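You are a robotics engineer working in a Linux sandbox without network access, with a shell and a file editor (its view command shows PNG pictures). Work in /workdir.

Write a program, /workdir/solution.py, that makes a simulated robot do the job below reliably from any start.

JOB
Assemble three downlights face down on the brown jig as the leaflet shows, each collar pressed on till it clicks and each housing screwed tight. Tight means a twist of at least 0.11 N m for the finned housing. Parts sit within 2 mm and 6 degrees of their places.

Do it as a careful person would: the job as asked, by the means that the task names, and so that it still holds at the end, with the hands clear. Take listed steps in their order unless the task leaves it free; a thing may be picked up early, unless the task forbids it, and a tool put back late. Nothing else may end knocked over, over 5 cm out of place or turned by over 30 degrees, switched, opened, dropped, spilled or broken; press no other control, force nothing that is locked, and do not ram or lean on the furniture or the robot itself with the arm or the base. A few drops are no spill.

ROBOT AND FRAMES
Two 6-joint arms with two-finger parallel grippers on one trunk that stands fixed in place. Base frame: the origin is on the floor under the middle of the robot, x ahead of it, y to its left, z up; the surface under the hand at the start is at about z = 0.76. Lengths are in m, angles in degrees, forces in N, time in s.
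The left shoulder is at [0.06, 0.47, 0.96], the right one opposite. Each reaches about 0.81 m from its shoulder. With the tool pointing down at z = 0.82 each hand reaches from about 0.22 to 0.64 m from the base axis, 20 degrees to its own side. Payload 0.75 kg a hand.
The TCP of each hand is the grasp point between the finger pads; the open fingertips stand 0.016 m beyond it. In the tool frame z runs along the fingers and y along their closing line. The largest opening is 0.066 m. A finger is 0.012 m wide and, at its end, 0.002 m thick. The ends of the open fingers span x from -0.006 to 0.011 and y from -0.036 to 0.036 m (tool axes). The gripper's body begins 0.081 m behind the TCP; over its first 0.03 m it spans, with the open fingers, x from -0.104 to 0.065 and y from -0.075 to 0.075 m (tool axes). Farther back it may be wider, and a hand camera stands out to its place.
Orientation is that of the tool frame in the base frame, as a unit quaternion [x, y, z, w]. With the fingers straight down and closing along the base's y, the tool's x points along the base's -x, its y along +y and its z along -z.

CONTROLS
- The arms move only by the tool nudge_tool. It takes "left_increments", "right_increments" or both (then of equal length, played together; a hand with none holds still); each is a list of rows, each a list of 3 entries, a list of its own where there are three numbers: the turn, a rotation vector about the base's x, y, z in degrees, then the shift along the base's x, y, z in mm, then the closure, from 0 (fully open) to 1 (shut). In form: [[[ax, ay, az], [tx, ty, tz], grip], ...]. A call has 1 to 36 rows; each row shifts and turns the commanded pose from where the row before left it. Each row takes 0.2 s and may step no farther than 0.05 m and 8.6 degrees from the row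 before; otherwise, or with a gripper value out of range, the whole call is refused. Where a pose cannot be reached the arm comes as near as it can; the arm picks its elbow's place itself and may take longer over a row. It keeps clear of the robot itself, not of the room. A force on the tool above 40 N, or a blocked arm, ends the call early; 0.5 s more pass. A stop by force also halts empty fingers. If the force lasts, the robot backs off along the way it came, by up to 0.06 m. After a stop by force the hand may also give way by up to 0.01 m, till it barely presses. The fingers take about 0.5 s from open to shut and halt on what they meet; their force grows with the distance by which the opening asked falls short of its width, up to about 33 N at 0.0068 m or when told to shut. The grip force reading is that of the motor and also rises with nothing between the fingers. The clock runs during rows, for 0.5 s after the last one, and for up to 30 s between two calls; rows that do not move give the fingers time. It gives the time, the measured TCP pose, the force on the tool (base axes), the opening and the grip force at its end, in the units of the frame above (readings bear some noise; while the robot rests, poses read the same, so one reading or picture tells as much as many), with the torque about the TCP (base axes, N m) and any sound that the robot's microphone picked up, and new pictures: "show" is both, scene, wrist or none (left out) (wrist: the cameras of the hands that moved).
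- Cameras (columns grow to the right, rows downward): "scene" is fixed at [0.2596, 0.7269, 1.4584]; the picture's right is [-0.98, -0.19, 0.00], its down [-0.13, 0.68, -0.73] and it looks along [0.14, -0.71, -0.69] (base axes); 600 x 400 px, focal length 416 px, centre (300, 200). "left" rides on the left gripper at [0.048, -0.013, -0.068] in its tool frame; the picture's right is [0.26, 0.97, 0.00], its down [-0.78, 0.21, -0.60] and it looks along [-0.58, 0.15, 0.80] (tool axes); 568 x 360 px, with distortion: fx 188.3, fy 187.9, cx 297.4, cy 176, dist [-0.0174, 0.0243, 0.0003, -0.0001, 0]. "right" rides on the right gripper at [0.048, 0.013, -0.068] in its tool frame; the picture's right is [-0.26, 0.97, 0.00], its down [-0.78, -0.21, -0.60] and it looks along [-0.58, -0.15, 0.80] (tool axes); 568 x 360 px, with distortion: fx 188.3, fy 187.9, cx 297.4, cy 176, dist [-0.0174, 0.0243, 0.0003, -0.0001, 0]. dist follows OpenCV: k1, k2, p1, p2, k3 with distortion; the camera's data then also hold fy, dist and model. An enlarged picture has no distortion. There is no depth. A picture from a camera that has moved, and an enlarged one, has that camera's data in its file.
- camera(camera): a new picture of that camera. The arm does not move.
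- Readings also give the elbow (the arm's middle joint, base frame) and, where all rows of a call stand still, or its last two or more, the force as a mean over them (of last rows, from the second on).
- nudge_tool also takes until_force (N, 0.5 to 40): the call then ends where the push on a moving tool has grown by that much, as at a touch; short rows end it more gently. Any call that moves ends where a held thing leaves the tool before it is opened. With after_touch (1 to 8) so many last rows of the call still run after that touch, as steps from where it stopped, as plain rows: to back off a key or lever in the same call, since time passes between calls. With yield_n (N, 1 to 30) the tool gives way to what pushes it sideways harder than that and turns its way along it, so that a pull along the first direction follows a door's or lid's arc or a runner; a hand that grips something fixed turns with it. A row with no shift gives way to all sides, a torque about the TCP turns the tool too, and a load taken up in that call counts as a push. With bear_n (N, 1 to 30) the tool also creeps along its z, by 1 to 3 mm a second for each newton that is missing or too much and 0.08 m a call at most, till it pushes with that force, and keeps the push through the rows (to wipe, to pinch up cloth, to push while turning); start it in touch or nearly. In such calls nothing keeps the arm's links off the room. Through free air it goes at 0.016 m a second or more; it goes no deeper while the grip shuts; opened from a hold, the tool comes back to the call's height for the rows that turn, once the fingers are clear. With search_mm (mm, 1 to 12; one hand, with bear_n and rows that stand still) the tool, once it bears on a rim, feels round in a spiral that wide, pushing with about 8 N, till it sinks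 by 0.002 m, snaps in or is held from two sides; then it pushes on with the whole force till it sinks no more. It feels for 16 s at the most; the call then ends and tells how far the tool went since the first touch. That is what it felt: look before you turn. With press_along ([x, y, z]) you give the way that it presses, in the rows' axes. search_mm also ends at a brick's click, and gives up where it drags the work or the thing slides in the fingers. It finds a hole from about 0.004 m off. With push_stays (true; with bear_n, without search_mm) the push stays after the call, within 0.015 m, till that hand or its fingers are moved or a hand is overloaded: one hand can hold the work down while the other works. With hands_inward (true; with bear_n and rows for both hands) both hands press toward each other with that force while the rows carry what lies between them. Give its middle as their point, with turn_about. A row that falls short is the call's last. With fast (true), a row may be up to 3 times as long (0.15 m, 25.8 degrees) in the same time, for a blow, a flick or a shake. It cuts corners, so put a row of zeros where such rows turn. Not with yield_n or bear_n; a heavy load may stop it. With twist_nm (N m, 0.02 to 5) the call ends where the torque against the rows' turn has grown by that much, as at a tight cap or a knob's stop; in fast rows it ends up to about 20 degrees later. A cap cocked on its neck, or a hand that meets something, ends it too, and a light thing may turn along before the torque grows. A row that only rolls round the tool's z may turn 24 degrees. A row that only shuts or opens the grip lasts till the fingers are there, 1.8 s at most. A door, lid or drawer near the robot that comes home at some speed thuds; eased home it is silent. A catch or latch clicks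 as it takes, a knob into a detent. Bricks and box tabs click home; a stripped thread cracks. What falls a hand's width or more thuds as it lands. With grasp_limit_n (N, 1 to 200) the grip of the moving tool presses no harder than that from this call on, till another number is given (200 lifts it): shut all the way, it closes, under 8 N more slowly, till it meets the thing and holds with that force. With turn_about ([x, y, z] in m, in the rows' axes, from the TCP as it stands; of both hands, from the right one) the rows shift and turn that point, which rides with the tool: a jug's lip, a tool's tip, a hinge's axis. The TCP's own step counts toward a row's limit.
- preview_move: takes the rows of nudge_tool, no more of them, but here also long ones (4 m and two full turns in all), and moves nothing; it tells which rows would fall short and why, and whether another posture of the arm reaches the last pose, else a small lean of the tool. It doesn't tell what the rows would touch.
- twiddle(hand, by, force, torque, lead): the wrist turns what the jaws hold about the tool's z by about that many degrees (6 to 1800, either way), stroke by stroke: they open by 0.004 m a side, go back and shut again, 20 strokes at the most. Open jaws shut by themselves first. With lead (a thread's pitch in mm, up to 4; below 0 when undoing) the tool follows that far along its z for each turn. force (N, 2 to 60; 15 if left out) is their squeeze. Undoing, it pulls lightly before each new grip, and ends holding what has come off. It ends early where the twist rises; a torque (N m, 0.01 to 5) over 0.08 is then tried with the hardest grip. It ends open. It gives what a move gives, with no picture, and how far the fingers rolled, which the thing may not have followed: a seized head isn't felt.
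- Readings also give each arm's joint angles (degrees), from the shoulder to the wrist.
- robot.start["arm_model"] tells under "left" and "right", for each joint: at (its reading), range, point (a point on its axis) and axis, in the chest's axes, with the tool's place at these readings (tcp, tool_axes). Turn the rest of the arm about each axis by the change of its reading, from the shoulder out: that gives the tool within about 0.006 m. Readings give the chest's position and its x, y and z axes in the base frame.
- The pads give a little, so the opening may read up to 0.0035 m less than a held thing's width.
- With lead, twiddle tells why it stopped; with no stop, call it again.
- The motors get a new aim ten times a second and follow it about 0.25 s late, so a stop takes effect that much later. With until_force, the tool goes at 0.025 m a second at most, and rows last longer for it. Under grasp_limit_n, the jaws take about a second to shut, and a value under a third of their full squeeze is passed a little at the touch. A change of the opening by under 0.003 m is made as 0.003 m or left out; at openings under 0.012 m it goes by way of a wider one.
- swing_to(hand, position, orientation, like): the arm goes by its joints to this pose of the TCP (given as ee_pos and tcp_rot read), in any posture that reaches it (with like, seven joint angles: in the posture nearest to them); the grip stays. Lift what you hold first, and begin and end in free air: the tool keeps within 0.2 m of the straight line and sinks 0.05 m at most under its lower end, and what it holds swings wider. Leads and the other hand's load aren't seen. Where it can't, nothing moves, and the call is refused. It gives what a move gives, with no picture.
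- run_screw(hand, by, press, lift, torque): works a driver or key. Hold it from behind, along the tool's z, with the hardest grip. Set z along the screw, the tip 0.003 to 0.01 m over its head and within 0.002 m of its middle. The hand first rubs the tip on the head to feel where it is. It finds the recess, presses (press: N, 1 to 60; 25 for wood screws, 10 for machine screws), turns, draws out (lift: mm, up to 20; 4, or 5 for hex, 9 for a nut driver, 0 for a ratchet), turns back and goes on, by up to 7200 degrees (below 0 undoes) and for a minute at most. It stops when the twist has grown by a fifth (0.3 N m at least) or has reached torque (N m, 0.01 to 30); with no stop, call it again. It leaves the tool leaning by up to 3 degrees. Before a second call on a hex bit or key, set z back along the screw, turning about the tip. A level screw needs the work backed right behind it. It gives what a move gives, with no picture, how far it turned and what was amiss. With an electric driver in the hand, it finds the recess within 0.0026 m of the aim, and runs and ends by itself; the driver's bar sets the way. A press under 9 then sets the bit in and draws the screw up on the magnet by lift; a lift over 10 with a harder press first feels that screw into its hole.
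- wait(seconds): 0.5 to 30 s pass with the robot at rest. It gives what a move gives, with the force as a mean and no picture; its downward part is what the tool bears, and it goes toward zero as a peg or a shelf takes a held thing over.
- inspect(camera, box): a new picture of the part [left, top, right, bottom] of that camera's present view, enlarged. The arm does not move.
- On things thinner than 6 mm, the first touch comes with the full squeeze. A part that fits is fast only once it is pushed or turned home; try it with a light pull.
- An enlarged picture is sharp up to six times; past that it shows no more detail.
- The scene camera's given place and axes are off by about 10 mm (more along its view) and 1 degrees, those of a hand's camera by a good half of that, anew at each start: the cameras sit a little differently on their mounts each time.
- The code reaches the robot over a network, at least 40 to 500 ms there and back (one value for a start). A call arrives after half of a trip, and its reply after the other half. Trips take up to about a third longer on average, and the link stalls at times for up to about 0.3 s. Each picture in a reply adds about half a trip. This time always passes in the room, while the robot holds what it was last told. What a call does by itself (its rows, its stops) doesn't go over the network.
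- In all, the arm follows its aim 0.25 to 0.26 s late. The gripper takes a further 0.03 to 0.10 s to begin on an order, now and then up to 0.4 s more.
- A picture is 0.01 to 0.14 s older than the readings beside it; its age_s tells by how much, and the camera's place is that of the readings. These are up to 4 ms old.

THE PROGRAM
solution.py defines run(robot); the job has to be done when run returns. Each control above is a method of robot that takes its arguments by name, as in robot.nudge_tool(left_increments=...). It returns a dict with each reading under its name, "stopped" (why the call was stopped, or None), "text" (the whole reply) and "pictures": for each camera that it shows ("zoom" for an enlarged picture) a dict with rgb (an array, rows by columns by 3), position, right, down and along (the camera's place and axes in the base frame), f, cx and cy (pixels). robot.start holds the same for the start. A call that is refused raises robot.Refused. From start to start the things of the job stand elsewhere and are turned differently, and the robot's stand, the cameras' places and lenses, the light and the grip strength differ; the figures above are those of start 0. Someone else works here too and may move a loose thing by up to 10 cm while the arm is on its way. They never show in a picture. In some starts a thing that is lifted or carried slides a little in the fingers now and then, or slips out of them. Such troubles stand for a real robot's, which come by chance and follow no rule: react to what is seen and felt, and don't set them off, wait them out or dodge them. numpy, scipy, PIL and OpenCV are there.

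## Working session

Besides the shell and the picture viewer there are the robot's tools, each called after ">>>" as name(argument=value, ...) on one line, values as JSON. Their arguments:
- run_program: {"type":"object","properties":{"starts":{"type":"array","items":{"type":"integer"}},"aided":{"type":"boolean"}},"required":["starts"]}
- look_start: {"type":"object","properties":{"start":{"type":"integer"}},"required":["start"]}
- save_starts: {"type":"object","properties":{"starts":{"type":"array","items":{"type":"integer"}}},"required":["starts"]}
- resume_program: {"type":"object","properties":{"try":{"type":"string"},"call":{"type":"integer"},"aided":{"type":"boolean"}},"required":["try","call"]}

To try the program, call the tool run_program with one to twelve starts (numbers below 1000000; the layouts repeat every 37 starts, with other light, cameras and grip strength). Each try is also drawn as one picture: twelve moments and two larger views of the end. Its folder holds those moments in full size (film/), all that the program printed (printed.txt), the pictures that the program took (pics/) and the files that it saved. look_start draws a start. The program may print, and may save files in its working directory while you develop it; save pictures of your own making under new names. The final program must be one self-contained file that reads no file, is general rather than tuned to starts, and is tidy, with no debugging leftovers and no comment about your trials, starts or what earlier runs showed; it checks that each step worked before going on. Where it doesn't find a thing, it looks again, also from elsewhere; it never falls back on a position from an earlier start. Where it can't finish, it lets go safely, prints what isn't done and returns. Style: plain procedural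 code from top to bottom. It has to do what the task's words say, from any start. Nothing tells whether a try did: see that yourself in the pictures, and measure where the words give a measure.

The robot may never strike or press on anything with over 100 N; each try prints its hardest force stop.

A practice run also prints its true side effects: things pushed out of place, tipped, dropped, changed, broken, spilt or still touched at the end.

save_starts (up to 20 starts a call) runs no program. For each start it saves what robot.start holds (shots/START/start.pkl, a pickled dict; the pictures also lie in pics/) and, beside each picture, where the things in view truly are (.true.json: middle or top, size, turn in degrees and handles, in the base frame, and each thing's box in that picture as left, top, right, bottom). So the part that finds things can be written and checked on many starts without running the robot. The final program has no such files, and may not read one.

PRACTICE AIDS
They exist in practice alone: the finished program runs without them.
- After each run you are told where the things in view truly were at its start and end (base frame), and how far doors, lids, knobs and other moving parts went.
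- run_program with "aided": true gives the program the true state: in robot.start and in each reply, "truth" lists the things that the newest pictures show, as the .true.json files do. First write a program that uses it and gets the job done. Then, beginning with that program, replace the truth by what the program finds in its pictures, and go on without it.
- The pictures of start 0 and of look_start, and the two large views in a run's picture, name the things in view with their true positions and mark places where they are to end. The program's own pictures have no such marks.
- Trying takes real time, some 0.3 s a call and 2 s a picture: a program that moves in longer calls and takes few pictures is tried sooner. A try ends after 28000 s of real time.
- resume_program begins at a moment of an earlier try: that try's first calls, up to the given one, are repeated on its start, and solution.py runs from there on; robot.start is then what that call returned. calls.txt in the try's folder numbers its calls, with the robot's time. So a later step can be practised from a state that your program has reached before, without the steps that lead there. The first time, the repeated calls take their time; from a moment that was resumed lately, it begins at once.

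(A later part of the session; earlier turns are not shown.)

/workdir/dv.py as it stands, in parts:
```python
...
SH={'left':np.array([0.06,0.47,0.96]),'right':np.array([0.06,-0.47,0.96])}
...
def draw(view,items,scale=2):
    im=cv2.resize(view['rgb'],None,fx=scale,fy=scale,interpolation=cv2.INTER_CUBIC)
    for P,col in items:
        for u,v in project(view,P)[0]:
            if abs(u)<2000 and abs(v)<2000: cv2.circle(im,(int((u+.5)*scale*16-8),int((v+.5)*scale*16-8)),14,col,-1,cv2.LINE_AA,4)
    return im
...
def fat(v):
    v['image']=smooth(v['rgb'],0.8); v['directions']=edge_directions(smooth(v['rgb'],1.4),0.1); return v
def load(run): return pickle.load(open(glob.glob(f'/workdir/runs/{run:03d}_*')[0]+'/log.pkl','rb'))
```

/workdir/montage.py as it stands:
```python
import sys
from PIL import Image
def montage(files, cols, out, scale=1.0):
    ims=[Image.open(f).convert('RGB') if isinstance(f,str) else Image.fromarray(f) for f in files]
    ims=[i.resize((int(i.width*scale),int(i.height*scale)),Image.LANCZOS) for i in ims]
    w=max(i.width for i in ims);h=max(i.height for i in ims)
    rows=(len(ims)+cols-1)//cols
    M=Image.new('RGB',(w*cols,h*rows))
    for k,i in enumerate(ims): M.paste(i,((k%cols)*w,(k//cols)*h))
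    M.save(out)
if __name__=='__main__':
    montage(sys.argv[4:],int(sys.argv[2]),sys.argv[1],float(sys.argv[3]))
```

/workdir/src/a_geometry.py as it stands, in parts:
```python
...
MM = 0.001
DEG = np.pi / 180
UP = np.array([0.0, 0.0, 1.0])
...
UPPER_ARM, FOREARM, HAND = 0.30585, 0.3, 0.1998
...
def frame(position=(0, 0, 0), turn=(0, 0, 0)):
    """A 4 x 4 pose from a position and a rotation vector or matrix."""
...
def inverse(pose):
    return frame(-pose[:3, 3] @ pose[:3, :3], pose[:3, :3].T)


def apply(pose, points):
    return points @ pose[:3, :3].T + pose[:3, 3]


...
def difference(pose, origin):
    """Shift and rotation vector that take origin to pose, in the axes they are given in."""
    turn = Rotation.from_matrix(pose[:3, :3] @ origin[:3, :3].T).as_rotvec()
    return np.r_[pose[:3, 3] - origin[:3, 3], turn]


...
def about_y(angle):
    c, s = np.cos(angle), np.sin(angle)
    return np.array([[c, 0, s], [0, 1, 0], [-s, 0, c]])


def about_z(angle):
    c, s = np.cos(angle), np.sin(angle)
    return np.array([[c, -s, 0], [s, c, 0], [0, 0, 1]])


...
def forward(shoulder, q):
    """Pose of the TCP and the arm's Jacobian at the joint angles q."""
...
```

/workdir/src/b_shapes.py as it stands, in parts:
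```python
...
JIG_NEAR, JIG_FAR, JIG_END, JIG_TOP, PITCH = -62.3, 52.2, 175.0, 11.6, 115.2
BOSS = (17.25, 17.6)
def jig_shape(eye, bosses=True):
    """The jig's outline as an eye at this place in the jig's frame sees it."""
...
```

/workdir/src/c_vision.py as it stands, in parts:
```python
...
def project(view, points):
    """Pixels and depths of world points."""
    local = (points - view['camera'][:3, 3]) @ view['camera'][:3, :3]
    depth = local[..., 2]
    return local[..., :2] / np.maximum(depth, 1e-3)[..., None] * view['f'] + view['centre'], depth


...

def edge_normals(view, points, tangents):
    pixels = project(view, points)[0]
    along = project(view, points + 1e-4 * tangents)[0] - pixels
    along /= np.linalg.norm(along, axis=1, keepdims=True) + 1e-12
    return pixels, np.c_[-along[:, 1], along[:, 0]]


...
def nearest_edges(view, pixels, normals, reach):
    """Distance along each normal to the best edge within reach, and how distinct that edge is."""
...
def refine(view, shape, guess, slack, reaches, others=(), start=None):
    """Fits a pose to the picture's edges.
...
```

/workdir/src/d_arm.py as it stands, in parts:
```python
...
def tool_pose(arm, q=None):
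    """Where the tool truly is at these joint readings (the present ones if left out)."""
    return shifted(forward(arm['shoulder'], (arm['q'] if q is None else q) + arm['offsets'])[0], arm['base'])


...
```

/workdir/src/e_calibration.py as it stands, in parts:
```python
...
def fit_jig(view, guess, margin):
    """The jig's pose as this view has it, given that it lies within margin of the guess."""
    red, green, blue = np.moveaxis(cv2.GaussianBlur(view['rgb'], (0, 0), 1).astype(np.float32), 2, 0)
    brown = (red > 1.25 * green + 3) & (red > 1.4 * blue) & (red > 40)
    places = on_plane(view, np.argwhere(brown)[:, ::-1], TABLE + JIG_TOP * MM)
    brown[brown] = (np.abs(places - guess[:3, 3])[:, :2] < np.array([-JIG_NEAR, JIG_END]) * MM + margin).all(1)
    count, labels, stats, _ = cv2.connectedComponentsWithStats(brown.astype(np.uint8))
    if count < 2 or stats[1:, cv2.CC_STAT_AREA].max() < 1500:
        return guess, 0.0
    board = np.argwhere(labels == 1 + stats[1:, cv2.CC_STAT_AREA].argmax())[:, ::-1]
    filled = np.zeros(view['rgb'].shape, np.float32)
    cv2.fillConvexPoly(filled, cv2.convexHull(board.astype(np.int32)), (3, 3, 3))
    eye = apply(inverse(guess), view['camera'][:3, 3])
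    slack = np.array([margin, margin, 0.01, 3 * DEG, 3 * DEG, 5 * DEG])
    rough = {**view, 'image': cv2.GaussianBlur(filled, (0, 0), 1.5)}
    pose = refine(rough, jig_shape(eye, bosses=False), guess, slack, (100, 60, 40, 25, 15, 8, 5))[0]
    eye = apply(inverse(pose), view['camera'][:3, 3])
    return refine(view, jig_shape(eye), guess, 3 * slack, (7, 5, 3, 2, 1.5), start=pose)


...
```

>>> run_program(starts=[0,1,2,3,4,5,6,7])

```text
start 0: the program ran to its end; ended at 144 s after 76 calls; force stops 0; side effects: none; picture: runs/024_start0/film.png
truly, at the start (base frame, m): trim ring middle [0.274, 0.132, 0.766], turned 2.0 degrees; small bowl middle [0.388, 0.307, 0.773], turned 72.0 degrees; led module middle [0.393, -0.308, 0.765], turned -129.0 degrees; trim ring middle [0.394, 0.181, 0.766], turned 84.0 degrees; small bowl middle [0.303, 0.323, 0.773], turned -97.0 degrees; spot lens middle [0.356, -0.027, 0.765], turned 72.0 degrees; led module middle [0.556, -0.003, 0.765], turned 162.0 degrees; trim ring middle [0.523, 0.19, 0.766], turned 23.0 degrees; small bowl middle [0.413, 0.399, 0.773], turned 155.0 degrees; led module middle [0.245, -0.182, 0.765], turned 13.0 degrees; small collar middle [0.301, -0.214, 0.771], turned -90.0 degrees; finned housing middle [0.272, -0.425, 0.791], turned -164.0 degrees; small collar middle [0.654, -0.243, 0.771], turned -178.0 degrees; finned housing middle [0.395, -0.432, 0.791], turned -118.0 degrees; small collar middle [0.593, -0.132, 0.771], turned 137.0 degrees; finned housing middle [0.497, -0.366, 0.791], turned -47.0 degrees
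truly, at the end (base frame, m): trim ring middle [0.274, 0.132, 0.766], turned 2.0 degrees; small bowl middle [0.388, 0.307, 0.773], turned 72.0 degrees; led module middle [0.393, -0.308, 0.765], turned -129.0 degrees; trim ring middle [0.394, 0.181, 0.766], turned 84.0 degrees; small bowl middle [0.303, 0.323, 0.773], turned -97.0 degrees; spot lens middle [0.356, -0.027, 0.765], turned 72.0 degrees; led module middle [0.556, -0.003, 0.765], turned 162.0 degrees; trim ring middle [0.523, 0.19, 0.766], turned 23.0 degrees; small bowl middle [0.413, 0.399, 0.773], turned 155.0 degrees; spot lens middle [0.291, -0.318, 0.765], turned -133.0 degrees; small collar middle [0.301, -0.214, 0.771], turned -90.0 degrees; finned housing middle [0.272, -0.425, 0.791], turned -164.0 degrees; small collar middle [0.654, -0.243, 0.771], turned -178.0 degrees; finned housing middle [0.395, -0.432, 0.791], turned -118.0 degrees; small collar middle [0.593, -0.132, 0.771], turned 137.0 degrees; finned housing middle [0.497, -0.366, 0.791], turned -47.0 degrees
left 10 10 0.8747739439719806 [ 0.55  0.12 -0.37 -1.31 -0.75 -2.2 ] [-2.71  7.8   1.47] [  6.46   1.9  -10.2    0.3   -0.65  -0.44]
[ 0.47 -0.07  0.76]
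right 10 10 0.7309394589431826 [ 0.97  0.95 -0.58 -2.02 -0.46 -2.82] [1.98 6.01 5.43] [ 2.24 -4.01  3.52 -0.09 -0.96 -0.74]
[ 0.47 -0.07  0.76]

start 1: the program ran to its end; ended at 133 s after 76 calls; force stops 0; side effects: none; picture: runs/024_start1/film.png
truly, at the start (base frame, m): trim ring middle [0.396, 0.292, 0.766], turned 11.0 degrees; small bowl middle [0.243, 0.426, 0.773], turned 171.0 degrees; spot lens middle [0.333, 0.379, 0.765], turned 161.0 degrees; led module middle [0.384, -0.048, 0.765], turned 56.0 degrees; trim ring middle [0.463, 0.541, 0.766], turned 159.0 degrees; small bowl middle [0.417, 0.404, 0.773], turned 134.0 degrees; spot lens middle [0.373, -0.105, 0.765], turned -42.0 degrees; led module middle [0.253, 0.008, 0.765], turned 134.0 degrees; trim ring middle [0.555, 0.239, 0.766], turned 80.0 degrees; small bowl middle [0.575, 0.381, 0.773], turned -144.0 degrees; led module middle [0.449, -0.236, 0.765], turned 102.0 degrees; small collar middle [0.502, -0.333, 0.771], turned -3.0 degrees; finned housing middle [0.268, -0.299, 0.791], turned -177.0 degrees; small collar middle [0.35, -0.171, 0.771], turned 174.0 degrees; finned housing middle [0.417, -0.359, 0.791], turned -86.0 degrees; small collar middle [0.362, -0.252, 0.771], turned -175.0 degrees
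truly, at the end (base frame, m): trim ring middle [0.396, 0.292, 0.766], turned 11.0 degrees; small bowl middle [0.243, 0.426, 0.773], turned 171.0 degrees; led module middle [0.384, -0.048, 0.765], turned 56.0 degrees; trim ring middle [0.463, 0.541, 0.766], turned 159.0 degrees; small bowl middle [0.417, 0.404, 0.773], turned 134.0 degrees; spot lens middle [0.373, -0.105, 0.765], turned -42.0 degrees; led module middle [0.253, 0.008, 0.765], turned 134.0 degrees; trim ring middle [0.555, 0.239, 0.766], turned 80.0 degrees; small bowl middle [0.575, 0.381, 0.773], turned -144.0 degrees; led module middle [0.449, -0.236, 0.765], turned 102.0 degrees; small collar middle [0.502, -0.333, 0.771], turned -3.0 degrees; finned housing middle [0.268, -0.299, 0.791], turned -177.0 degrees; small collar middle [0.35, -0.171, 0.771], turned 174.0 degrees; finned housing middle [0.417, -0.359, 0.791], turned -86.0 degrees; small collar middle [0.362, -0.252, 0.771], turned -175.0 degrees; finned housing middle [0.587, -0.169, 0.791], turned -18.0 degrees
left 10 10 0.8149160744677819 [-1.03 -0.29 -0.24  3.76  0.12  0.43] [-14.17  -5.76  -4.03] [-2.84 -1.93  2.21 -0.5  -0.11 -0.08]
[0.46 0.02 0.76]
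right 10 10 0.9374079462031225 [-0.76  0.74 -0.79  3.19 -3.32 -0.49] [-24.62  -7.61   5.55] [-7.87  1.28 10.01 -0.09 -0.02 -0.08]
[0.46 0.02 0.76]

start 2: the program ran to its end; ended at 143 s after 76 calls; force stops 0; side effects: none; picture: runs/024_start2/film.png
truly, at the start (base frame, m): trim ring middle [0.297, 0.233, 0.766], turned -108.0 degrees; small bowl middle [0.378, 0.369, 0.773], turned -54.0 degrees; led module middle [0.353, -0.142, 0.765], turned 145.0 degrees; trim ring middle [0.418, 0.269, 0.766], turned -97.0 degrees; small bowl middle [0.352, 0.452, 0.773], turned -126.0 degrees; led module middle [0.291, -0.459, 0.765], turned -120.0 degrees; trim ring middle [0.528, 0.239, 0.766], turned 177.0 degrees; small bowl middle [0.49, 0.441, 0.773], turned -81.0 degrees; spot lens middle [0.336, -0.07, 0.765], turned 12.0 degrees; led module middle [0.311, 0.037, 0.765], turned -94.0 degrees; small collar middle [0.598, -0.306, 0.771], turned 112.0 degrees; finned housing middle [0.378, -0.314, 0.791], turned -1.0 degrees; small collar middle [0.353, -0.241, 0.771], turned 40.0 degrees; finned housing middle [0.51, -0.368, 0.791], turned -74.0 degrees; small collar middle [0.484, -0.271, 0.771], turned -20.0 degrees; finned housing middle [0.604, -0.223, 0.791], turned -166.0 degrees
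truly, at the end (base frame, m): trim ring middle [0.297, 0.233, 0.766], turned -108.0 degrees; small bowl middle [0.378, 0.369, 0.773], turned -54.0 degrees; led module middle [0.353, -0.142, 0.765], turned 145.0 degrees; trim ring middle [0.418, 0.269, 0.766], turned -97.0 degrees; small bowl middle [0.352, 0.452, 0.773], turned -126.0 degrees; led module middle [0.291, -0.459, 0.765], turned -120.0 degrees; trim ring middle [0.528, 0.239, 0.766], turned 177.0 degrees; small bowl middle [0.49, 0.441, 0.773], turned -81.0 degrees; spot lens middle [0.336, -0.07, 0.765], turned 12.0 degrees; led module middle [0.311, 0.037, 0.765], turned -94.0 degrees; small collar middle [0.598, -0.306, 0.771], turned 112.0 degrees; finned housing middle [0.378, -0.314, 0.791], turned -1.0 degrees; small collar middle [0.353, -0.241, 0.771], turned 40.0 degrees; finned housing middle [0.51, -0.368, 0.791], turned -74.0 degrees; small collar middle [0.484, -0.271, 0.771], turned -20.0 degrees; finned housing middle [0.604, -0.223, 0.791], turned -166.0 degrees
left 10 10 0.6338320174291328 [ 0.03  0.12 -0.58 -0.21 -1.26 -1.95] [-3.64 12.29 -0.07] [ 7.45 -0.95 -0.45  0.5  -0.32  0.1 ]
[ 0.47 -0.01  0.76]
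right 10 10 0.8748842537924184 [ 0.79  1.04 -0.75 -2.4   1.62  3.18] [ 5.37 11.96  5.06] [ 4.85 -3.67  5.25 -0.15 -0.48  0.07]
[ 0.47 -0.01  0.76]

start 3: the program ran to its end; ended at 146 s after 76 calls; force stops 0; side effects: none; picture: runs/024_start3/film.png
truly, at the start (base frame, m): trim ring middle [0.317, 0.157, 0.766], turned 82.0 degrees; small bowl middle [0.536, 0.165, 0.773], turned -80.0 degrees; led module middle [0.665, -0.129, 0.765], turned -8.0 degrees; trim ring middle [0.33, 0.035, 0.766], turned -166.0 degrees; small bowl middle [0.605, 0.163, 0.773], turned 84.0 degrees; spot lens middle [0.299, -0.225, 0.765], turned 174.0 degrees; led module middle [0.513, -0.297, 0.765], turned 75.0 degrees; trim ring middle [0.573, 0.265, 0.766], turned -173.0 degrees; small bowl middle [0.466, 0.353, 0.773], turned 76.0 degrees; led module middle [0.596, -0.402, 0.765], turned -141.0 degrees; small collar middle [0.327, -0.338, 0.771], turned 119.0 degrees; finned housing middle [0.673, -0.47, 0.791], turned -33.0 degrees; small collar middle [0.64, -0.205, 0.771], turned -4.0 degrees; finned housing middle [0.43, -0.451, 0.791], turned -73.0 degrees; small collar middle [0.394, -0.216, 0.771], turned -23.0 degrees; finned housing middle [0.41, -0.34, 0.791], turned -19.0 degrees
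truly, at the end (base frame, m): trim ring middle [0.317, 0.157, 0.766], turned 82.0 degrees; small bowl middle [0.536, 0.165, 0.773], turned -80.0 degrees; spot lens middle [0.4, -0.121, 0.765], turned -166.0 degrees; led module middle [0.665, -0.129, 0.765], turned -8.0 degrees; trim ring middle [0.33, 0.035, 0.766], turned -166.0 degrees; small bowl middle [0.605, 0.163, 0.773], turned 84.0 degrees; spot lens middle [0.299, -0.225, 0.765], turned 174.0 degrees; led module middle [0.513, -0.297, 0.765], turned 75.0 degrees; trim ring middle [0.573, 0.265, 0.766], turned -173.0 degrees; led module middle [0.596, -0.402, 0.765], turned -141.0 degrees; small collar middle [0.327, -0.338, 0.771], turned 119.0 degrees; finned housing middle [0.673, -0.47, 0.791], turned -33.0 degrees; small collar middle [0.64, -0.205, 0.771], turned -4.0 degrees; finned housing middle [0.43, -0.451, 0.791], turned -73.0 degrees; small collar middle [0.394, -0.216, 0.771], turned -23.0 degrees; finned housing middle [0.41, -0.34, 0.791], turned -19.0 degrees
left 10 10 1.467249702473405 [ 0.44  0.59 -0.31  0.41 -0.89  0.49] [-2.42  4.86  6.16] [-3.78  0.73 -6.31  0.71 -0.51 -0.33]
[ 0.53 -0.06  0.76]
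right 10 10 0.48250690592117357 [ 0.32 -0.06  0.33 -1.08  1.7  -2.66] [12.35 12.3   0.89] [ 4.07  0.38  0.71  0.38 -0.52  0.21]
[ 0.53 -0.06  0.76]

start 4: the program ran to its end; ended at 133 s after 76 calls; force stops 0; side effects: none; picture: runs/024_start4/film.png
truly, at the start (base frame, m): trim ring middle [0.334, 0.187, 0.766], turned -79.0 degrees; small bowl middle [0.274, 0.279, 0.773], turned -99.0 degrees; led module middle [0.582, -0.058, 0.765], turned -96.0 degrees; trim ring middle [0.354, -0.053, 0.766], turned 70.0 degrees; small bowl middle [0.45, 0.215, 0.773], turned 48.0 degrees; led module middle [0.322, -0.402, 0.765], turned 86.0 degrees; trim ring middle [0.515, 0.119, 0.766], turned -92.0 degrees; small bowl middle [0.619, 0.331, 0.773], turned 116.0 degrees; spot lens middle [0.51, -0.365, 0.765], turned -138.0 degrees; led module middle [0.257, -0.073, 0.765], turned 112.0 degrees; small collar middle [0.259, -0.298, 0.771], turned 151.0 degrees; finned housing middle [0.349, -0.244, 0.791], turned 128.0 degrees; small collar middle [0.489, -0.442, 0.771], turned 167.0 degrees; finned housing middle [0.606, -0.442, 0.791], turned 43.0 degrees; small collar middle [0.629, -0.225, 0.771], turned -132.0 degrees; finned housing middle [0.29, -0.513, 0.791], turned -105.0 degrees
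truly, at the end (base frame, m): trim ring middle [0.334, 0.187, 0.766], turned -79.0 degrees; small bowl middle [0.274, 0.279, 0.773], turned -99.0 degrees; led module middle [0.582, -0.058, 0.765], turned -96.0 degrees; trim ring middle [0.354, -0.053, 0.766], turned 70.0 degrees; small bowl middle [0.45, 0.215, 0.773], turned 48.0 degrees; led module middle [0.322, -0.402, 0.765], turned 86.0 degrees; trim ring middle [0.515, 0.119, 0.766], turned -92.0 degrees; small bowl middle [0.619, 0.331, 0.773], turned 116.0 degrees; spot lens middle [0.51, -0.365, 0.765], turned -138.0 degrees; led module middle [0.257, -0.073, 0.765], turned 112.0 degrees; small collar middle [0.259, -0.298, 0.771], turned 151.0 degrees; finned housing middle [0.349, -0.244, 0.791], turned 128.0 degrees; small collar middle [0.489, -0.442, 0.771], turned 167.0 degrees; finned housing middle [0.606, -0.442, 0.791], turned 43.0 degrees; small collar middle [0.629, -0.225, 0.771], turned -132.0 degrees; finned housing middle [0.29, -0.513, 0.791], turned -105.0 degrees
left 10 10 1.612269770754102 [ 0.89  0.44  0.54 -0.84 -1.5  -2.75] [-11.04   3.62   8.76] [ 1.31  0.73 10.81  0.34 -0.91 -0.35]
[ 0.47 -0.12  0.76]
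right 10 10 0.8956631058464704 [-0.85 -0.23  0.03  4.84 -1.26 -2.52] [-4.05 -2.37 -0.25] [-5.31  0.47  4.81  0.23 -0.58  0.41]
[ 0.47 -0.12  0.76]

start 5: the program ran to its end; ended at 133 s after 76 calls; force stops 0; side effects: none; picture: runs/024_start5/film.png
truly, at the start (base frame, m): trim ring middle [0.351, 0.099, 0.766], turned -58.0 degrees; small bowl middle [0.351, 0.314, 0.773], turned -14.0 degrees; spot lens middle [0.381, -0.066, 0.765], turned -168.0 degrees; led module middle [0.411, -0.209, 0.765], turned -65.0 degrees; trim ring middle [0.474, 0.195, 0.766], turned -90.0 degrees; small bowl middle [0.432, 0.381, 0.773], turned 126.0 degrees; led module middle [0.316, -0.353, 0.765], turned -43.0 degrees; trim ring middle [0.586, 0.134, 0.766], turned 109.0 degrees; small bowl middle [0.331, 0.208, 0.773], turned 10.0 degrees; small collar middle [0.42, -0.007, 0.771], turned -86.0 degrees; finned housing middle [0.326, -0.442, 0.791], turned 114.0 degrees; small collar middle [0.65, -0.338, 0.771], turned -45.0 degrees; finned housing middle [0.426, -0.427, 0.791], turned 43.0 degrees; small collar middle [0.58, -0.333, 0.771], turned 147.0 degrees; finned housing middle [0.629, -0.444, 0.791], turned -110.0 degrees
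truly, at the end (base frame, m): trim ring middle [0.351, 0.099, 0.766], turned -58.0 degrees; small bowl middle [0.351, 0.314, 0.773], turned -14.0 degrees; spot lens middle [0.381, -0.066, 0.765], turned -168.0 degrees; led module middle [0.411, -0.209, 0.765], turned -65.0 degrees; trim ring middle [0.474, 0.195, 0.766], turned -90.0 degrees; small bowl middle [0.432, 0.381, 0.773], turned 126.0 degrees; led module middle [0.316, -0.353, 0.765], turned -43.0 degrees; trim ring middle [0.586, 0.134, 0.766], turned 109.0 degrees; small bowl middle [0.331, 0.208, 0.773], turned 10.0 degrees; led module middle [0.546, -0.45, 0.765], turned -27.0 degrees; small collar middle [0.42, -0.007, 0.771], turned -86.0 degrees; finned housing middle [0.326, -0.442, 0.791], turned 114.0 degrees; small collar middle [0.65, -0.338, 0.771], turned -45.0 degrees; finned housing middle [0.426, -0.427, 0.791], turned 43.0 degrees; small collar middle [0.58, -0.333, 0.771], turned 147.0 degrees; finned housing middle [0.629, -0.444, 0.791], turned -110.0 degrees
left 10 10 1.5426334337969199 [-0.61 -0.21  0.92  2.29 -1.15 -5.29] [-14.05  -5.21   3.12] [ 2.05  1.91 -3.26 -0.56 -0.97  0.47]
[ 0.51 -0.08  0.76]
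right 10 10 0.6243958800956766 [ 0.78 -0.11  0.5  -1.93  0.51 -0.41] [-6.45 -0.86  1.86] [ 2.32  4.36 -0.82  0.17  0.03  0.1 ]
[ 0.51 -0.08  0.76]

start 6: the program ran to its end; ended at 128 s after 76 calls; force stops 0; side effects: none; picture: runs/024_start6/film.png
truly, at the start (base frame, m): trim ring middle [0.362, 0.223, 0.766], turned -92.0 degrees; small bowl middle [0.434, 0.025, 0.773], turned 127.0 degrees; spot lens middle [0.379, -0.041, 0.765], turned 85.0 degrees; led module middle [0.393, -0.226, 0.765], turned 174.0 degrees; trim ring middle [0.45, 0.188, 0.766], turned -92.0 degrees; small bowl middle [0.471, 0.327, 0.773], turned 135.0 degrees; led module middle [0.33, -0.504, 0.765], turned 152.0 degrees; trim ring middle [0.569, 0.138, 0.766], turned -177.0 degrees; small bowl middle [0.618, 0.37, 0.773], turned -75.0 degrees; led module middle [0.388, -0.467, 0.765], turned -62.0 degrees; small collar middle [0.529, -0.456, 0.771], turned -77.0 degrees; finned housing middle [0.354, -0.348, 0.791], turned -73.0 degrees; small collar middle [0.395, -0.167, 0.771], turned -123.0 degrees; finned housing middle [0.493, -0.373, 0.791], turned -97.0 degrees; small collar middle [0.68, -0.362, 0.771], turned 121.0 degrees; finned housing middle [0.669, -0.165, 0.791], turned 4.0 degrees
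truly, at the end (base frame, m): trim ring middle [0.362, 0.223, 0.766], turned -92.0 degrees; small bowl middle [0.434, 0.025, 0.773], turned 127.0 degrees; spot lens middle [0.379, -0.041, 0.765], turned 85.0 degrees; led module middle [0.393, -0.226, 0.765], turned 174.0 degrees; trim ring middle [0.45, 0.188, 0.766], turned -92.0 degrees; led module middle [0.33, -0.504, 0.765], turned 152.0 degrees; trim ring middle [0.569, 0.138, 0.766], turned -177.0 degrees; small bowl middle [0.618, 0.37, 0.773], turned -75.0 degrees; led module middle [0.388, -0.467, 0.765], turned -62.0 degrees; small collar middle [0.529, -0.456, 0.771], turned -77.0 degrees; finned housing middle [0.354, -0.348, 0.791], turned -73.0 degrees; small collar middle [0.395, -0.167, 0.771], turned -123.0 degrees; finned housing middle [0.493, -0.373, 0.791], turned -97.0 degrees; small collar middle [0.68, -0.362, 0.771], turned 121.0 degrees; finned housing middle [0.669, -0.165, 0.791], turned 4.0 degrees
left 10 10 1.6081700354123867 [ 0.64  0.61 -0.58 -1.97  1.03  1.94] [19.72  1.58  5.02] [-3.59  0.35 -0.37  0.14 -0.84 -0.37]
[ 0.54 -0.08  0.76]
right 10 10 0.5469088864320274 [ 0.48 -0.41  0.4  -2.26 -0.35 -0.09] [16.38  2.81 -1.56] [ 5.95  0.93  3.16  0.38 -0.51 -0.13]
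[ 0.54 -0.08  0.76]

start 7: the program ran to its end; ended at 145 s after 76 calls; force stops 0; side effects: none; picture: runs/024_start7/film.png
truly, at the start (base frame, m): trim ring middle [0.342, -0.021, 0.766], turned 5.0 degrees; small bowl middle [0.394, 0.167, 0.773], turned -147.0 degrees; led module middle [0.665, -0.147, 0.765], turned 160.0 degrees; trim ring middle [0.437, 0.272, 0.766], turned 123.0 degrees; small bowl middle [0.522, 0.375, 0.773], turned 40.0 degrees; led module middle [0.409, 0.066, 0.765], turned 129.0 degrees; trim ring middle [0.569, 0.208, 0.766], turned -68.0 degrees; small bowl middle [0.422, 0.436, 0.773], turned -61.0 degrees; spot lens middle [0.375, -0.196, 0.765], turned -61.0 degrees; led module middle [0.436, -0.047, 0.765], turned -85.0 degrees; small collar middle [0.397, -0.256, 0.771], turned 127.0 degrees; finned housing middle [0.333, -0.483, 0.791], turned -130.0 degrees; small collar middle [0.508, -0.456, 0.771], turned -97.0 degrees; finned housing middle [0.522, -0.364, 0.791], turned 11.0 degrees; small collar middle [0.618, -0.286, 0.771], turned 98.0 degrees; finned housing middle [0.719, -0.218, 0.791], turned 91.0 degrees
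truly, at the end (base frame, m): trim ring middle [0.342, -0.021, 0.766], turned 5.0 degrees; small bowl middle [0.394, 0.167, 0.773], turned -147.0 degrees; led module middle [0.665, -0.147, 0.765], turned 160.0 degrees; trim ring middle [0.437, 0.272, 0.766], turned 123.0 degrees; small bowl middle [0.522, 0.375, 0.773], turned 40.0 degrees; spot lens middle [0.436, -0.167, 0.765], turned -161.0 degrees; led module middle [0.409, 0.066, 0.765], turned 129.0 degrees; trim ring middle [0.569, 0.208, 0.766], turned -68.0 degrees; small bowl middle [0.422, 0.436, 0.773], turned -61.0 degrees; spot lens middle [0.375, -0.196, 0.765], turned -61.0 degrees; led module middle [0.436, -0.047, 0.765], turned -85.0 degrees; small collar middle [0.397, -0.256, 0.771], turned 127.0 degrees; finned housing middle [0.333, -0.483, 0.791], turned -130.0 degrees; small collar middle [0.508, -0.456, 0.771], turned -97.0 degrees; finned housing middle [0.522, -0.364, 0.791], turned 11.0 degrees; small collar middle [0.618, -0.286, 0.771], turned 98.0 degrees
left 10 10 1.3932306625611517 [ 0.39 -0.86  1.01 -1.13 -0.78  2.4 ] [12.32  7.   -0.65] [-0.07  0.92  4.02  0.09 -0.79  0.08]
[ 0.53 -0.07  0.76]
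right 10 10 0.48968113309189 [ 0.12 -0.04 -0.39 -0.02  1.06 -1.34] [15.44  6.82 -1.29] [-2.76 -1.93 -3.67  0.32 -0.47  0.55]
[ 0.53 -0.07  0.76]
```

```bash
cd /workdir; cat > m5.py <<'E'
from dv import *
D=[]
for s in range(8):
    L=pickle.load(open(f'runs/024_start{s}/log.pkl','rb'))
    for _,arm,jig in [l for l in L if l[0]=='arm']:
        C=[l for l in L if l[0]=='cal' and l[1]==arm['name']]
        mv=[L[i-1] for i,l in enumerate(L) if l[0]=='cal' and l[1]==arm['name']]
        D.append((s,arm,[(l[2]['q'],jig@inverse(l[3])@l[2]['camera'],l[4],np.sign(m[3]-m[2])) for l,m in zip(C,mv)],np.median([difference(l[5],arm['stated_mount']) for l in C],0)))
def basis(arm,q,sg,name):
    T,J=forward(arm['shoulder'],q+arm['offsets']); Rt=T[:3,:3]; t=T[:3,3]; c=(T@arm['mount'])[:3,3]; I=np.eye(3);Z=np.zeros((3,3))
    J=J.copy(); J[:3]+=np.cross(J[3:].T,c-t).T; s=arm['shoulder']
    if name=='joint': return J
    if name=='jrot': return np.vstack([0*J[:3],J[3:]])
    if name=='mountR': return np.vstack([Z,Rt])
    if name=='mountT': return np.vstack([Rt,Z])
    if name=='baseT': return np.vstack([I,Z])
    if name=='rotT': return np.vstack([Z,I])
    if name=='baseR': return np.vstack([np.cross(I,c-s).T,I])[:,:2]
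    if name=='scale': return J*(q-[0,1,1,0,1.2,0]-np.array([-0.8*arm['side'],0,0,0,0,0]))
    if name=='play': return J*sg
    R2=about_z(q[0])@about_y(q[1]); e=s+UPPER_ARM*R2[:,2]; w=t-HAND*Rt[:,2]; m=w+0.1*Rt[:,2]; g=-UP
    if name.startswith('grav'):
        tq=np.array([0,np.cross((e-s)*.5+(0.5*(e+w)-s)+(m-s),g)@J[3:,1],np.cross((w-e)*.5+(m-e),g)@J[3:,2],np.cross(m-w,g)@J[3:,3]*5,np.cross(m-w,g)@J[3:,4]*5,0])
        B=J*tq
        return B[:,1:5] if name=='grav' else B[:,3:5] if name=='gravw' else B[:,1:3]
    if name=='links': return np.vstack([np.array([R2[:,2],(w-e)/0.3]).T,np.zeros((3,2))])
W=np.array([1/.0004]*3+[1/np.radians(.12)]*3)
b=['joint','mountT','mountR','baseT']
for names in (b,b+['baseR'],b+['grav'],b+['gravw'],b+['gravs'],b+['scale'],b+['play'],b+['links'],b+['jrot'],b+['rotT'],b+['grav','play'],b+['scale','play'],b+['grav','baseR']):
    R=[];TH=[]
    for s,arm,S,mo in D:
        y=np.array([difference(c,tool_pose(arm,q)@arm['mount']) for q,c,_,_ in S]); A=np.array([np.hstack([basis(arm,q,sg,n) for n in names]) for q,_,_,sg in S])
        Aw=(A*W[:,None]).reshape(-1,A.shape[2]); H=np.linalg.inv(Aw.T@Aw+np.eye(A.shape[2])/0.03**2); th=H@Aw.T@(y*W).ravel()
        dof=60-np.trace(H@Aw.T@Aw); R.append((y-A@th)*np.sqrt(60/dof)); TH.append(th)
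    R=np.array(R); print(names[4:],(R[...,:3].std((0,1))*1000).round(2),np.degrees(R[...,3:].std((0,1))).round(2),'per arm',np.sqrt(((R*W)**2).mean((1,2))).round(1))
    print('       mean',(np.mean(TH,0)[15:]*1000).round(1),'std',(np.std(TH,0)[15:]*1000).round(1))
    if len(names)==4: print(np.array([[x[2] for x in d[2]] for d in D]).min(0)); print((np.sqrt(((R*W)**2).mean((0,2)))).round(1))
E
python m5.py
```

```text
[] [3.72 1.56 2.52] [0.37 0.76 0.27] per arm [3.9 7.8 1.5 4.6 8.3 4.8 7.3 1.4 5.9 5.9 9.1 1.6 6.9 1.6 8.3 1.3]
       mean [] std []
[0.646 0.79  0.717 0.839 0.753 0.671 0.801 0.798 0.741 0.695]
[12.1  5.2  2.9  5.4  6.6  4.9  2.4  4.   3.3  4.1]
['baseR'] [2.87 1.32 1.86] [0.53 0.62 0.23] per arm [3.6 5.7 1.5 4.4 6.3 4.4 6.1 1.3 4.9 4.8 7.2 1.6 6.  1.6 7.  1.3]
       mean [-32.2 -77.4] std [58.8 70.1]
['grav'] [3.9  1.54 2.49] [0.38 0.78 0.28] per arm [4.  8.  1.6 4.7 8.6 4.9 7.5 1.4 6.1 6.1 9.2 1.7 7.1 1.6 8.5 1.4]
       mean [-10.4 -18.3 -11.6  -7.9] std [10.6 40.7 17.7 15.2]
['gravw'] [3.8  1.61 2.58] [0.38 0.76 0.27] per arm [4.  7.9 1.5 4.6 8.5 4.9 7.4 1.4 6.  6.  9.3 1.7 7.1 1.6 8.4 1.3]
       mean [-11. -13.] std [17.4 13.2]
['gravs'] [3.82 1.49 2.45] [0.36 0.79 0.28] per arm [3.9 7.9 1.5 4.6 8.5 4.9 7.3 1.4 6.  6.  9.1 1.7 7.  1.6 8.4 1.4]
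       mean [ -9.8 -21.6] std [10.4 34.3]
['scale'] [3.06 1.9  2.36] [0.44 0.82 0.37] per arm [3.9 7.9 1.6 4.7 7.5 5.1 6.9 1.3 6.  6.  8.5 1.7 6.9 1.5 8.  1.4]
       mean [36.8 -1.8 -4.3 13.  -4.2  3.6] std [30.9  7.  13.  20.5 10.6  6.2]
['play'] [3.82 1.77 2.51] [0.4  0.82 0.3 ] per arm [4.1 8.1 1.6 4.7 8.7 4.9 7.6 1.4 6.3 6.2 9.5 1.7 7.2 1.6 8.7 1.4]
       mean [ 0.9 -0.8 -2.2  0.6 -0.3  0.1] std [1.2 1.7 2.8 3.4 1.6 1.4]
['links'] [3.22 1.74 2.54] [0.39 0.78 0.29] per arm [4.  7.6 1.6 4.4 8.2 4.8 6.8 1.4 5.9 5.9 8.4 1.6 6.7 1.6 7.8 1.4]
       mean [4.9 6.5] std [ 7.4 14. ]
['jrot'] [3.43 1.47 2.61] [0.31 0.75 0.29] per arm [3.8 7.4 1.5 4.4 8.  4.7 7.2 1.3 5.5 5.2 9.1 1.6 6.3 1.5 8.2 1.3]
       mean [-22.8   6.8   6.8  25.6  -0.2  -1.4] std [23.5  9.   9.  60.9 21.2  2.8]
['rotT'] [3.7  1.48 2.47] [0.32 0.8  0.25] per arm [3.8 7.7 1.5 4.5 8.4 4.9 7.4 1.3 5.9 5.1 9.4 1.6 6.6 1.6 8.4 1.3]
       mean [ 15.5  -8.5 -23.7] std [22.6 14.4 27.5]
['grav', 'play'] [4.05 1.73 2.48] [0.41 0.84 0.31] per arm [4.2 8.3 1.6 4.8 9.  5.1 7.8 1.5 6.4 6.5 9.7 1.8 7.5 1.7 9.  1.4]
       mean [-10.    4.9  -6.9 -13.1   0.7  -1.   -2.6   0.4  -1.1   0.1] std [11.3 39.  11.5 19.7  1.1  1.8  2.9  3.4  2.   1.4]
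['scale', 'play'] [3.13 1.86 2.37] [0.45 0.88 0.41] per arm [4.2 8.1 1.7 4.9 7.5 5.3 7.2 1.3 6.4 6.4 8.6 1.7 6.7 1.6 8.3 1.5]
       mean [49.6 -2.4 -3.8 14.3 -5.9  3.2 -2.  -0.6 -1.5 -0.   0.1  0.3] std [41.4  7.8 18.2 23.4 14.  10.2  2.   1.2  2.3  3.9  2.2  4.8]
['grav', 'baseR'] [2.69 1.43 1.85] [0.48 0.58 0.24] per arm [3.5 5.6 1.5 4.4 5.9 4.4 5.8 1.3 4.4 4.7 6.8 1.7 5.8 1.6 6.9 1.4]
       mean [  5.2 -85.1  52.5 -15.4 -43.1 -95.1] std [12.1 62.7 47.8 17.3 72.8 86.1]
```

```bash
cd /workdir; cat > m6.py <<'E'
from dv import *
def grav(sh,q):
    T,J=forward(sh,q); R2=about_z(q[0])@about_y(q[1]); e=sh+UPPER_ARM*R2[:,2]; w=T[:3,3]-HAND*T[:3,2]; m=w+0.1*T[:3,2]; g=-UP
    return np.array([0,np.cross((e-sh)*.5+(0.5*(e+w)-sh)+(m-sh),g)@J[3:,1],np.cross((w-e)*.5+(m-e),g)@J[3:,2],np.cross(m-w,g)@J[3:,3],np.cross(m-w,g)@J[3:,4],0])
for s in range(8):
    L=pickle.load(open(f'runs/024_start{s}/log.pkl','rb'))
    for h in ('left','right'):
        M=[l for l in L if l[0]=='move' and l[1]==h]
        d=np.array([m[3]-m[2] for m in M])/DEG; lag=np.array([m[3]+m[4]-m[5] for m in M])/DEG; G=np.array([grav(SH[h],m[5]) for m in M])
        o=''
        for j in range(6):
            k=np.abs(d[:,j])>1.5; A=np.c_[np.sign(d[k,j]),G[k,j] if j in(1,2,3,4) else np.ones(k.sum())]
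            th=np.linalg.lstsq(A,lag[k,j],rcond=None)[0]; o+=' | %.2f %5.2f (%.2f)'%(*th,(lag[k,j]-A@th).std())
        print(s,h[0],o)
print(G.mean(0),G.std(0))
E
python m6.py
```

```text
0 l  | 0.18 -0.01 (0.13) | 0.83 -1.20 (0.28) | 0.40 -1.15 (0.29) | 0.23 -5.39 (0.10) | 0.15 -0.78 (0.25) | 0.30 -0.06 (0.25)
0 r  | 0.17  0.03 (0.13) | 0.78 -1.05 (0.20) | 0.35 -1.24 (0.24) | 0.19 -9.24 (0.22) | 0.10 -6.90 (0.19) | 0.21  0.05 (0.28)
1 l  | 0.15  0.00 (0.08) | 0.82 -1.18 (0.17) | 0.43 -0.94 (0.14) | 0.14 -8.30 (0.07) | 0.13 -2.16 (0.10) | 0.18  0.03 (0.15)
1 r  | 0.16  0.00 (0.08) | 0.79 -1.16 (0.20) | 0.29 -0.69 (0.30) | 0.19 -5.04 (0.13) | 0.01 -11.60 (0.19) | 0.13  0.04 (0.19)
2 l  | 0.12 -0.03 (0.06) | 0.81 -1.22 (0.18) | 0.25 -0.76 (0.31) | 0.17 -3.73 (0.08) | 0.09 -5.38 (0.29) | 0.11 -0.08 (0.12)
2 r  | 0.12  0.00 (0.08) | 0.78 -1.17 (0.14) | 0.26 -0.90 (0.14) | 0.08 -9.02 (0.14) | 0.22 -2.70 (0.21) | 0.08  0.06 (0.19)
3 l  | 0.17 -0.01 (0.12) | 0.77 -1.13 (0.21) | 0.13 -0.67 (0.48) | 0.15 -5.92 (0.14) | 0.11 -6.89 (0.28) | 0.16 -0.10 (0.18)
3 r  | 0.17 -0.04 (0.08) | 0.83 -1.16 (0.18) | 0.24 -0.96 (0.14) | 0.18 -7.02 (0.12) | 0.16 -3.49 (0.18) | 0.20 -0.02 (0.17)
4 l  | 0.08 -0.02 (0.11) | 0.81 -1.17 (0.24) | 0.34 -0.74 (0.36) | 0.16 -8.30 (0.12) | 0.12 -6.26 (0.25) | 0.12 -0.03 (0.20)
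4 r  | 0.08 -0.02 (0.11) | 0.75 -1.19 (0.19) | 0.44 -0.86 (0.19) | 0.14 -5.95 (0.12) | 0.15 -7.31 (0.14) | 0.13  0.03 (0.19)
5 l  | 0.11 -0.01 (0.11) | 0.76 -1.05 (0.17) | 0.16 -1.07 (0.45) | 0.17 -2.75 (0.11) | 0.05 -2.59 (0.26) | 0.13 -0.06 (0.10)
5 r  | 0.10 -0.01 (0.12) | 0.79 -1.19 (0.19) | 0.39 -0.98 (0.28) | 0.16 -6.47 (0.11) | 0.22 -0.47 (0.16) | 0.18  0.01 (0.21)
6 l  | 0.13  0.02 (0.07) | 0.77 -1.20 (0.27) | 0.29 -0.81 (0.26) | 0.26 -3.93 (0.08) | 0.13 -3.96 (0.18) | 0.15 -0.05 (0.18)
6 r  | 0.13  0.02 (0.12) | 0.80 -1.22 (0.21) | 0.28 -0.91 (0.23) | 0.19 -6.06 (0.10) | 0.25 -5.26 (0.19) | 0.11  0.02 (0.16)
7 l  | 0.13 -0.02 (0.07) | 0.78 -1.21 (0.23) | 0.27 -1.05 (0.44) | 0.13 -11.18 (0.10) | 0.07 -5.74 (0.30) | 0.17 -0.09 (0.12)
7 r  | 0.12  0.04 (0.09) | 0.74 -1.19 (0.19) | 0.39 -0.95 (0.17) | 0.16 -4.05 (0.11) | 0.21 -1.75 (0.17) | 0.17  0.04 (0.16)
[0.    0.815 0.453 0.003 0.018 0.   ] [0.    0.276 0.015 0.014 0.016 0.   ]
```

```bash
cd /workdir; cat > m7.py <<'E'
import dv
from dv import *
names=['JIG_NEAR','JIG_FAR','JIG_END','PITCH','JIG_TOP','br','bz']; X0=np.array([JIG_NEAR,JIG_FAR,JIG_END,PITCH,JIG_TOP,*BOSS])
def setp(x):
    for n,v in zip(names[:5],x): setattr(dv,n,v)
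    dv.BOSS=tuple(x[5:7])
for s in range(8):
    L=pickle.load(open(f'runs/024_start{s}/log.pkl','rb')); C=[l for l in L if l[0]=='cal']
    V=[fat(l[2]) for l in C]; P=[l[3] for l in C]; x=X0.copy(); setp(x); E=[apply(inverse(p),v['camera'][:3,3]) for v,p in zip(V,P)]
    for reach in (6,4,3,2,2):
        H=np.zeros((7,7));b=np.zeros(7);loc=[];sh=[]
        for i,v in enumerate(V):
            setp(x); S=jig_shape(E[i]); P[i],share=refine(v,S,P[i],np.repeat([.1,.3],3),(reach,)); sh.append(share)
            px,n=edge_normals(v,apply(P[i],S['points']),S['tangents']@P[i][:3,:3].T); g,st=nearest_edges(v,px,n,reach); w=st/(1+(g/(.25*reach))**2)*(project(v,apply(P[i],S['points']))[1]>.02)
            f=lambda p,S:((project(v,apply(p,S['points']))[0]-px)*n).sum(1)
            A=np.array([f(P[i]@frame(e[:3],e[3:]),S)/1e-6 for e in np.eye(6)*1e-6]).T; B=[]
            for e in np.eye(7)*1e-3: setp(x+e); B.append(f(P[i],jig_shape(E[i]))/1e-3)
            B=np.array(B).T; Hi=np.linalg.inv(A.T@(A*w[:,None])); Cc=A.T@(B*w[:,None]); H+=B.T@(B*w[:,None])-Cc.T@Hi@Cc; b+=B.T@(w*g)-Cc.T@Hi@(A.T@(w*g))
        H[5,5]+=1e7; H[4,4]+=1e7
        x+=np.linalg.solve(H,b)
    print(s,x.round(2),np.round([l[4] for l in C],2).mean().round(2),np.mean(sh).round(2),np.min(sh).round(2))
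E
python m7.py
```

```text
0 [-60.76  51.71 172.73 114.04  11.6   17.25  17.81] 0.84 0.84 0.73
1 [-62.26  52.38 175.45 115.49  11.6   17.25  18.19] 0.9 0.91 0.85
2 [-61.74  52.11 174.33 114.85  11.6   17.25  18.19] 0.87 0.88 0.74
3 [-61.32  51.71 173.89 114.75  11.6   17.25  17.47] 0.87 0.87 0.76
4 [-60.49  51.37 172.57 114.15  11.6   17.25  17.14] 0.84 0.85 0.72
5 [-61.17  51.62 174.08 115.08  11.6   17.25  17.28] 0.85 0.85 0.74
6 [-60.9   51.15 172.55 114.06  11.6   17.25  17.43] 0.84 0.84 0.64
7 [-61.32  51.65 173.81 114.87  11.6   17.25  17.4 ] 0.86 0.87 0.76
```

```bash
cd /workdir; cat > m8.py <<'E'
from dv import *
ims=[]
for s,h in ((5,'left'),(0,'right')):
    L=pickle.load(open(f'runs/024_start{s}/log.pkl','rb')); _,arm,jig=[l for l in L if l[0]=='arm' and l[1]['name']==h][0]
    for i,l in enumerate([l for l in L if l[0]=='cal' and l[1]==h]):
        v=l[2]; c=jig@inverse(l[3])@v['camera']
        print(s,h,i,v['f'],v['centre'],round(l[4],2),difference(c,tool_pose(arm,v['q'])@arm['mount'])/np.repeat([MM,DEG],3),(v['q']/DEG).round(0))
        if i in (0,3): ims.append(draw(v,[(apply(l[3],jig_shape(apply(inverse(l[3]),v['camera'][:3,3]))['points']),(255,255,0))],1.6))
montage(ims,2,'v/a.png',0.85)
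E
python m8.py
```

```text
5 left 0 187.4 [293.5 174.9] 0.7 [-22.398   0.094 -15.296  -0.288  -3.048  -0.046] [-57.  41.  52.  13.  79. -59.]
5 left 1 187.4 [293.5 174.9] 0.79 [ 1.027 -1.634  5.679  0.265  0.924 -0.088] [-43.  57.  27.  -6.  87.  10.]
5 left 2 187.4 [293.5 174.9] 0.72 [ 3.341  2.176  0.344 -0.149  0.679 -0.201] [-41.  65.  24.  -6.  87.  53.]
5 left 3 187.4 [293.5 174.9] 0.85 [-0.589 -2.574  0.661  0.121  0.59   0.323] [-43.  65.  25.   2.  87. -45.]
5 left 4 187.4 [293.5 174.9] 0.87 [ 0.191  0.581 -1.698 -0.106  0.086  0.15 ] [-50.  63.  36.  20.  60. -42.]
5 left 5 187.4 [293.5 174.9] 0.81 [ 1.878  0.723  0.499 -0.165 -0.301  0.017] [-37.  65.  31. -26.  65.  60.]
5 left 6 187.4 [293.5 174.9] 0.82 [ 0.481  1.092 -1.625 -0.309 -0.495 -0.26 ] [-49.  69.  26.  -3.  52.   7.]
5 left 7 187.4 [293.5 174.9] 0.85 [-3.352 -2.056  0.267  0.506 -0.173  0.235] [-42.  68.  20.  -2. 100.   6.]
5 left 8 187.4 [293.5 174.9] 0.74 [-0.13  -0.455  2.119  0.207  0.114  0.11 ] [-46.  65.  27. -11.  71.  31.]
5 left 9 187.4 [293.5 174.9] 0.7 [-7.912  0.113 -2.999 -0.07  -1.359 -0.16 ] [-52.  67.  23.   8.  71. -23.]
0 right 0 187.4 [293.5 174.9] 0.73 [-18.689   0.357  -7.319   0.071  -2.934  -0.013] [ 57.  41.  52. -14.  79.  58.]
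0 right 1 187.4 [293.5 174.9] 0.91 [-0.582  0.185  1.069 -0.049  0.008  0.013] [36. 43. 54.  5. 72. -0.]
0 right 2 187.4 [293.5 174.9] 0.9 [-0.577  0.199 -0.223  0.2   -0.088  0.013] [34. 41. 68. -1. 68. 50.]
0 right 3 187.4 [293.5 174.9] 0.86 [ 0.66  -0.279  0.159  0.012  0.111  0.084] [ 32.  42.  67.   6.  69. -51.]
0 right 4 187.4 [293.5 174.9] 0.75 [ 3.146 -0.211  8.246 -1.03   1.87  -0.446] [ 29.  35.  86.  34.  40. -61.]
0 right 5 187.4 [293.5 174.9] 0.89 [-0.449  0.38  -0.776 -0.112 -0.054 -0.32 ] [ 45.  37.  83. -31.  45.  72.]
0 right 6 187.4 [293.5 174.9] 0.86 [-0.124 -1.542 -0.89  -0.011 -0.387  0.047] [43. 39. 81.  0. 27.  4.]
0 right 7 187.4 [293.5 174.9] 0.88 [1.932 0.772 1.108 0.073 0.631 0.005] [33. 51. 52.  2. 85.  2.]
0 right 8 187.4 [293.5 174.9] 0.91 [ 0.342  0.094  0.413 -0.065  0.045 -0.09 ] [46. 45. 63. -8. 54. 30.]
0 right 9 187.4 [293.5 174.9] 0.86 [-0.201 -0.577 -0.545  0.062 -0.523  0.156] [ 39.  45.  64.  15.  52. -32.]
```

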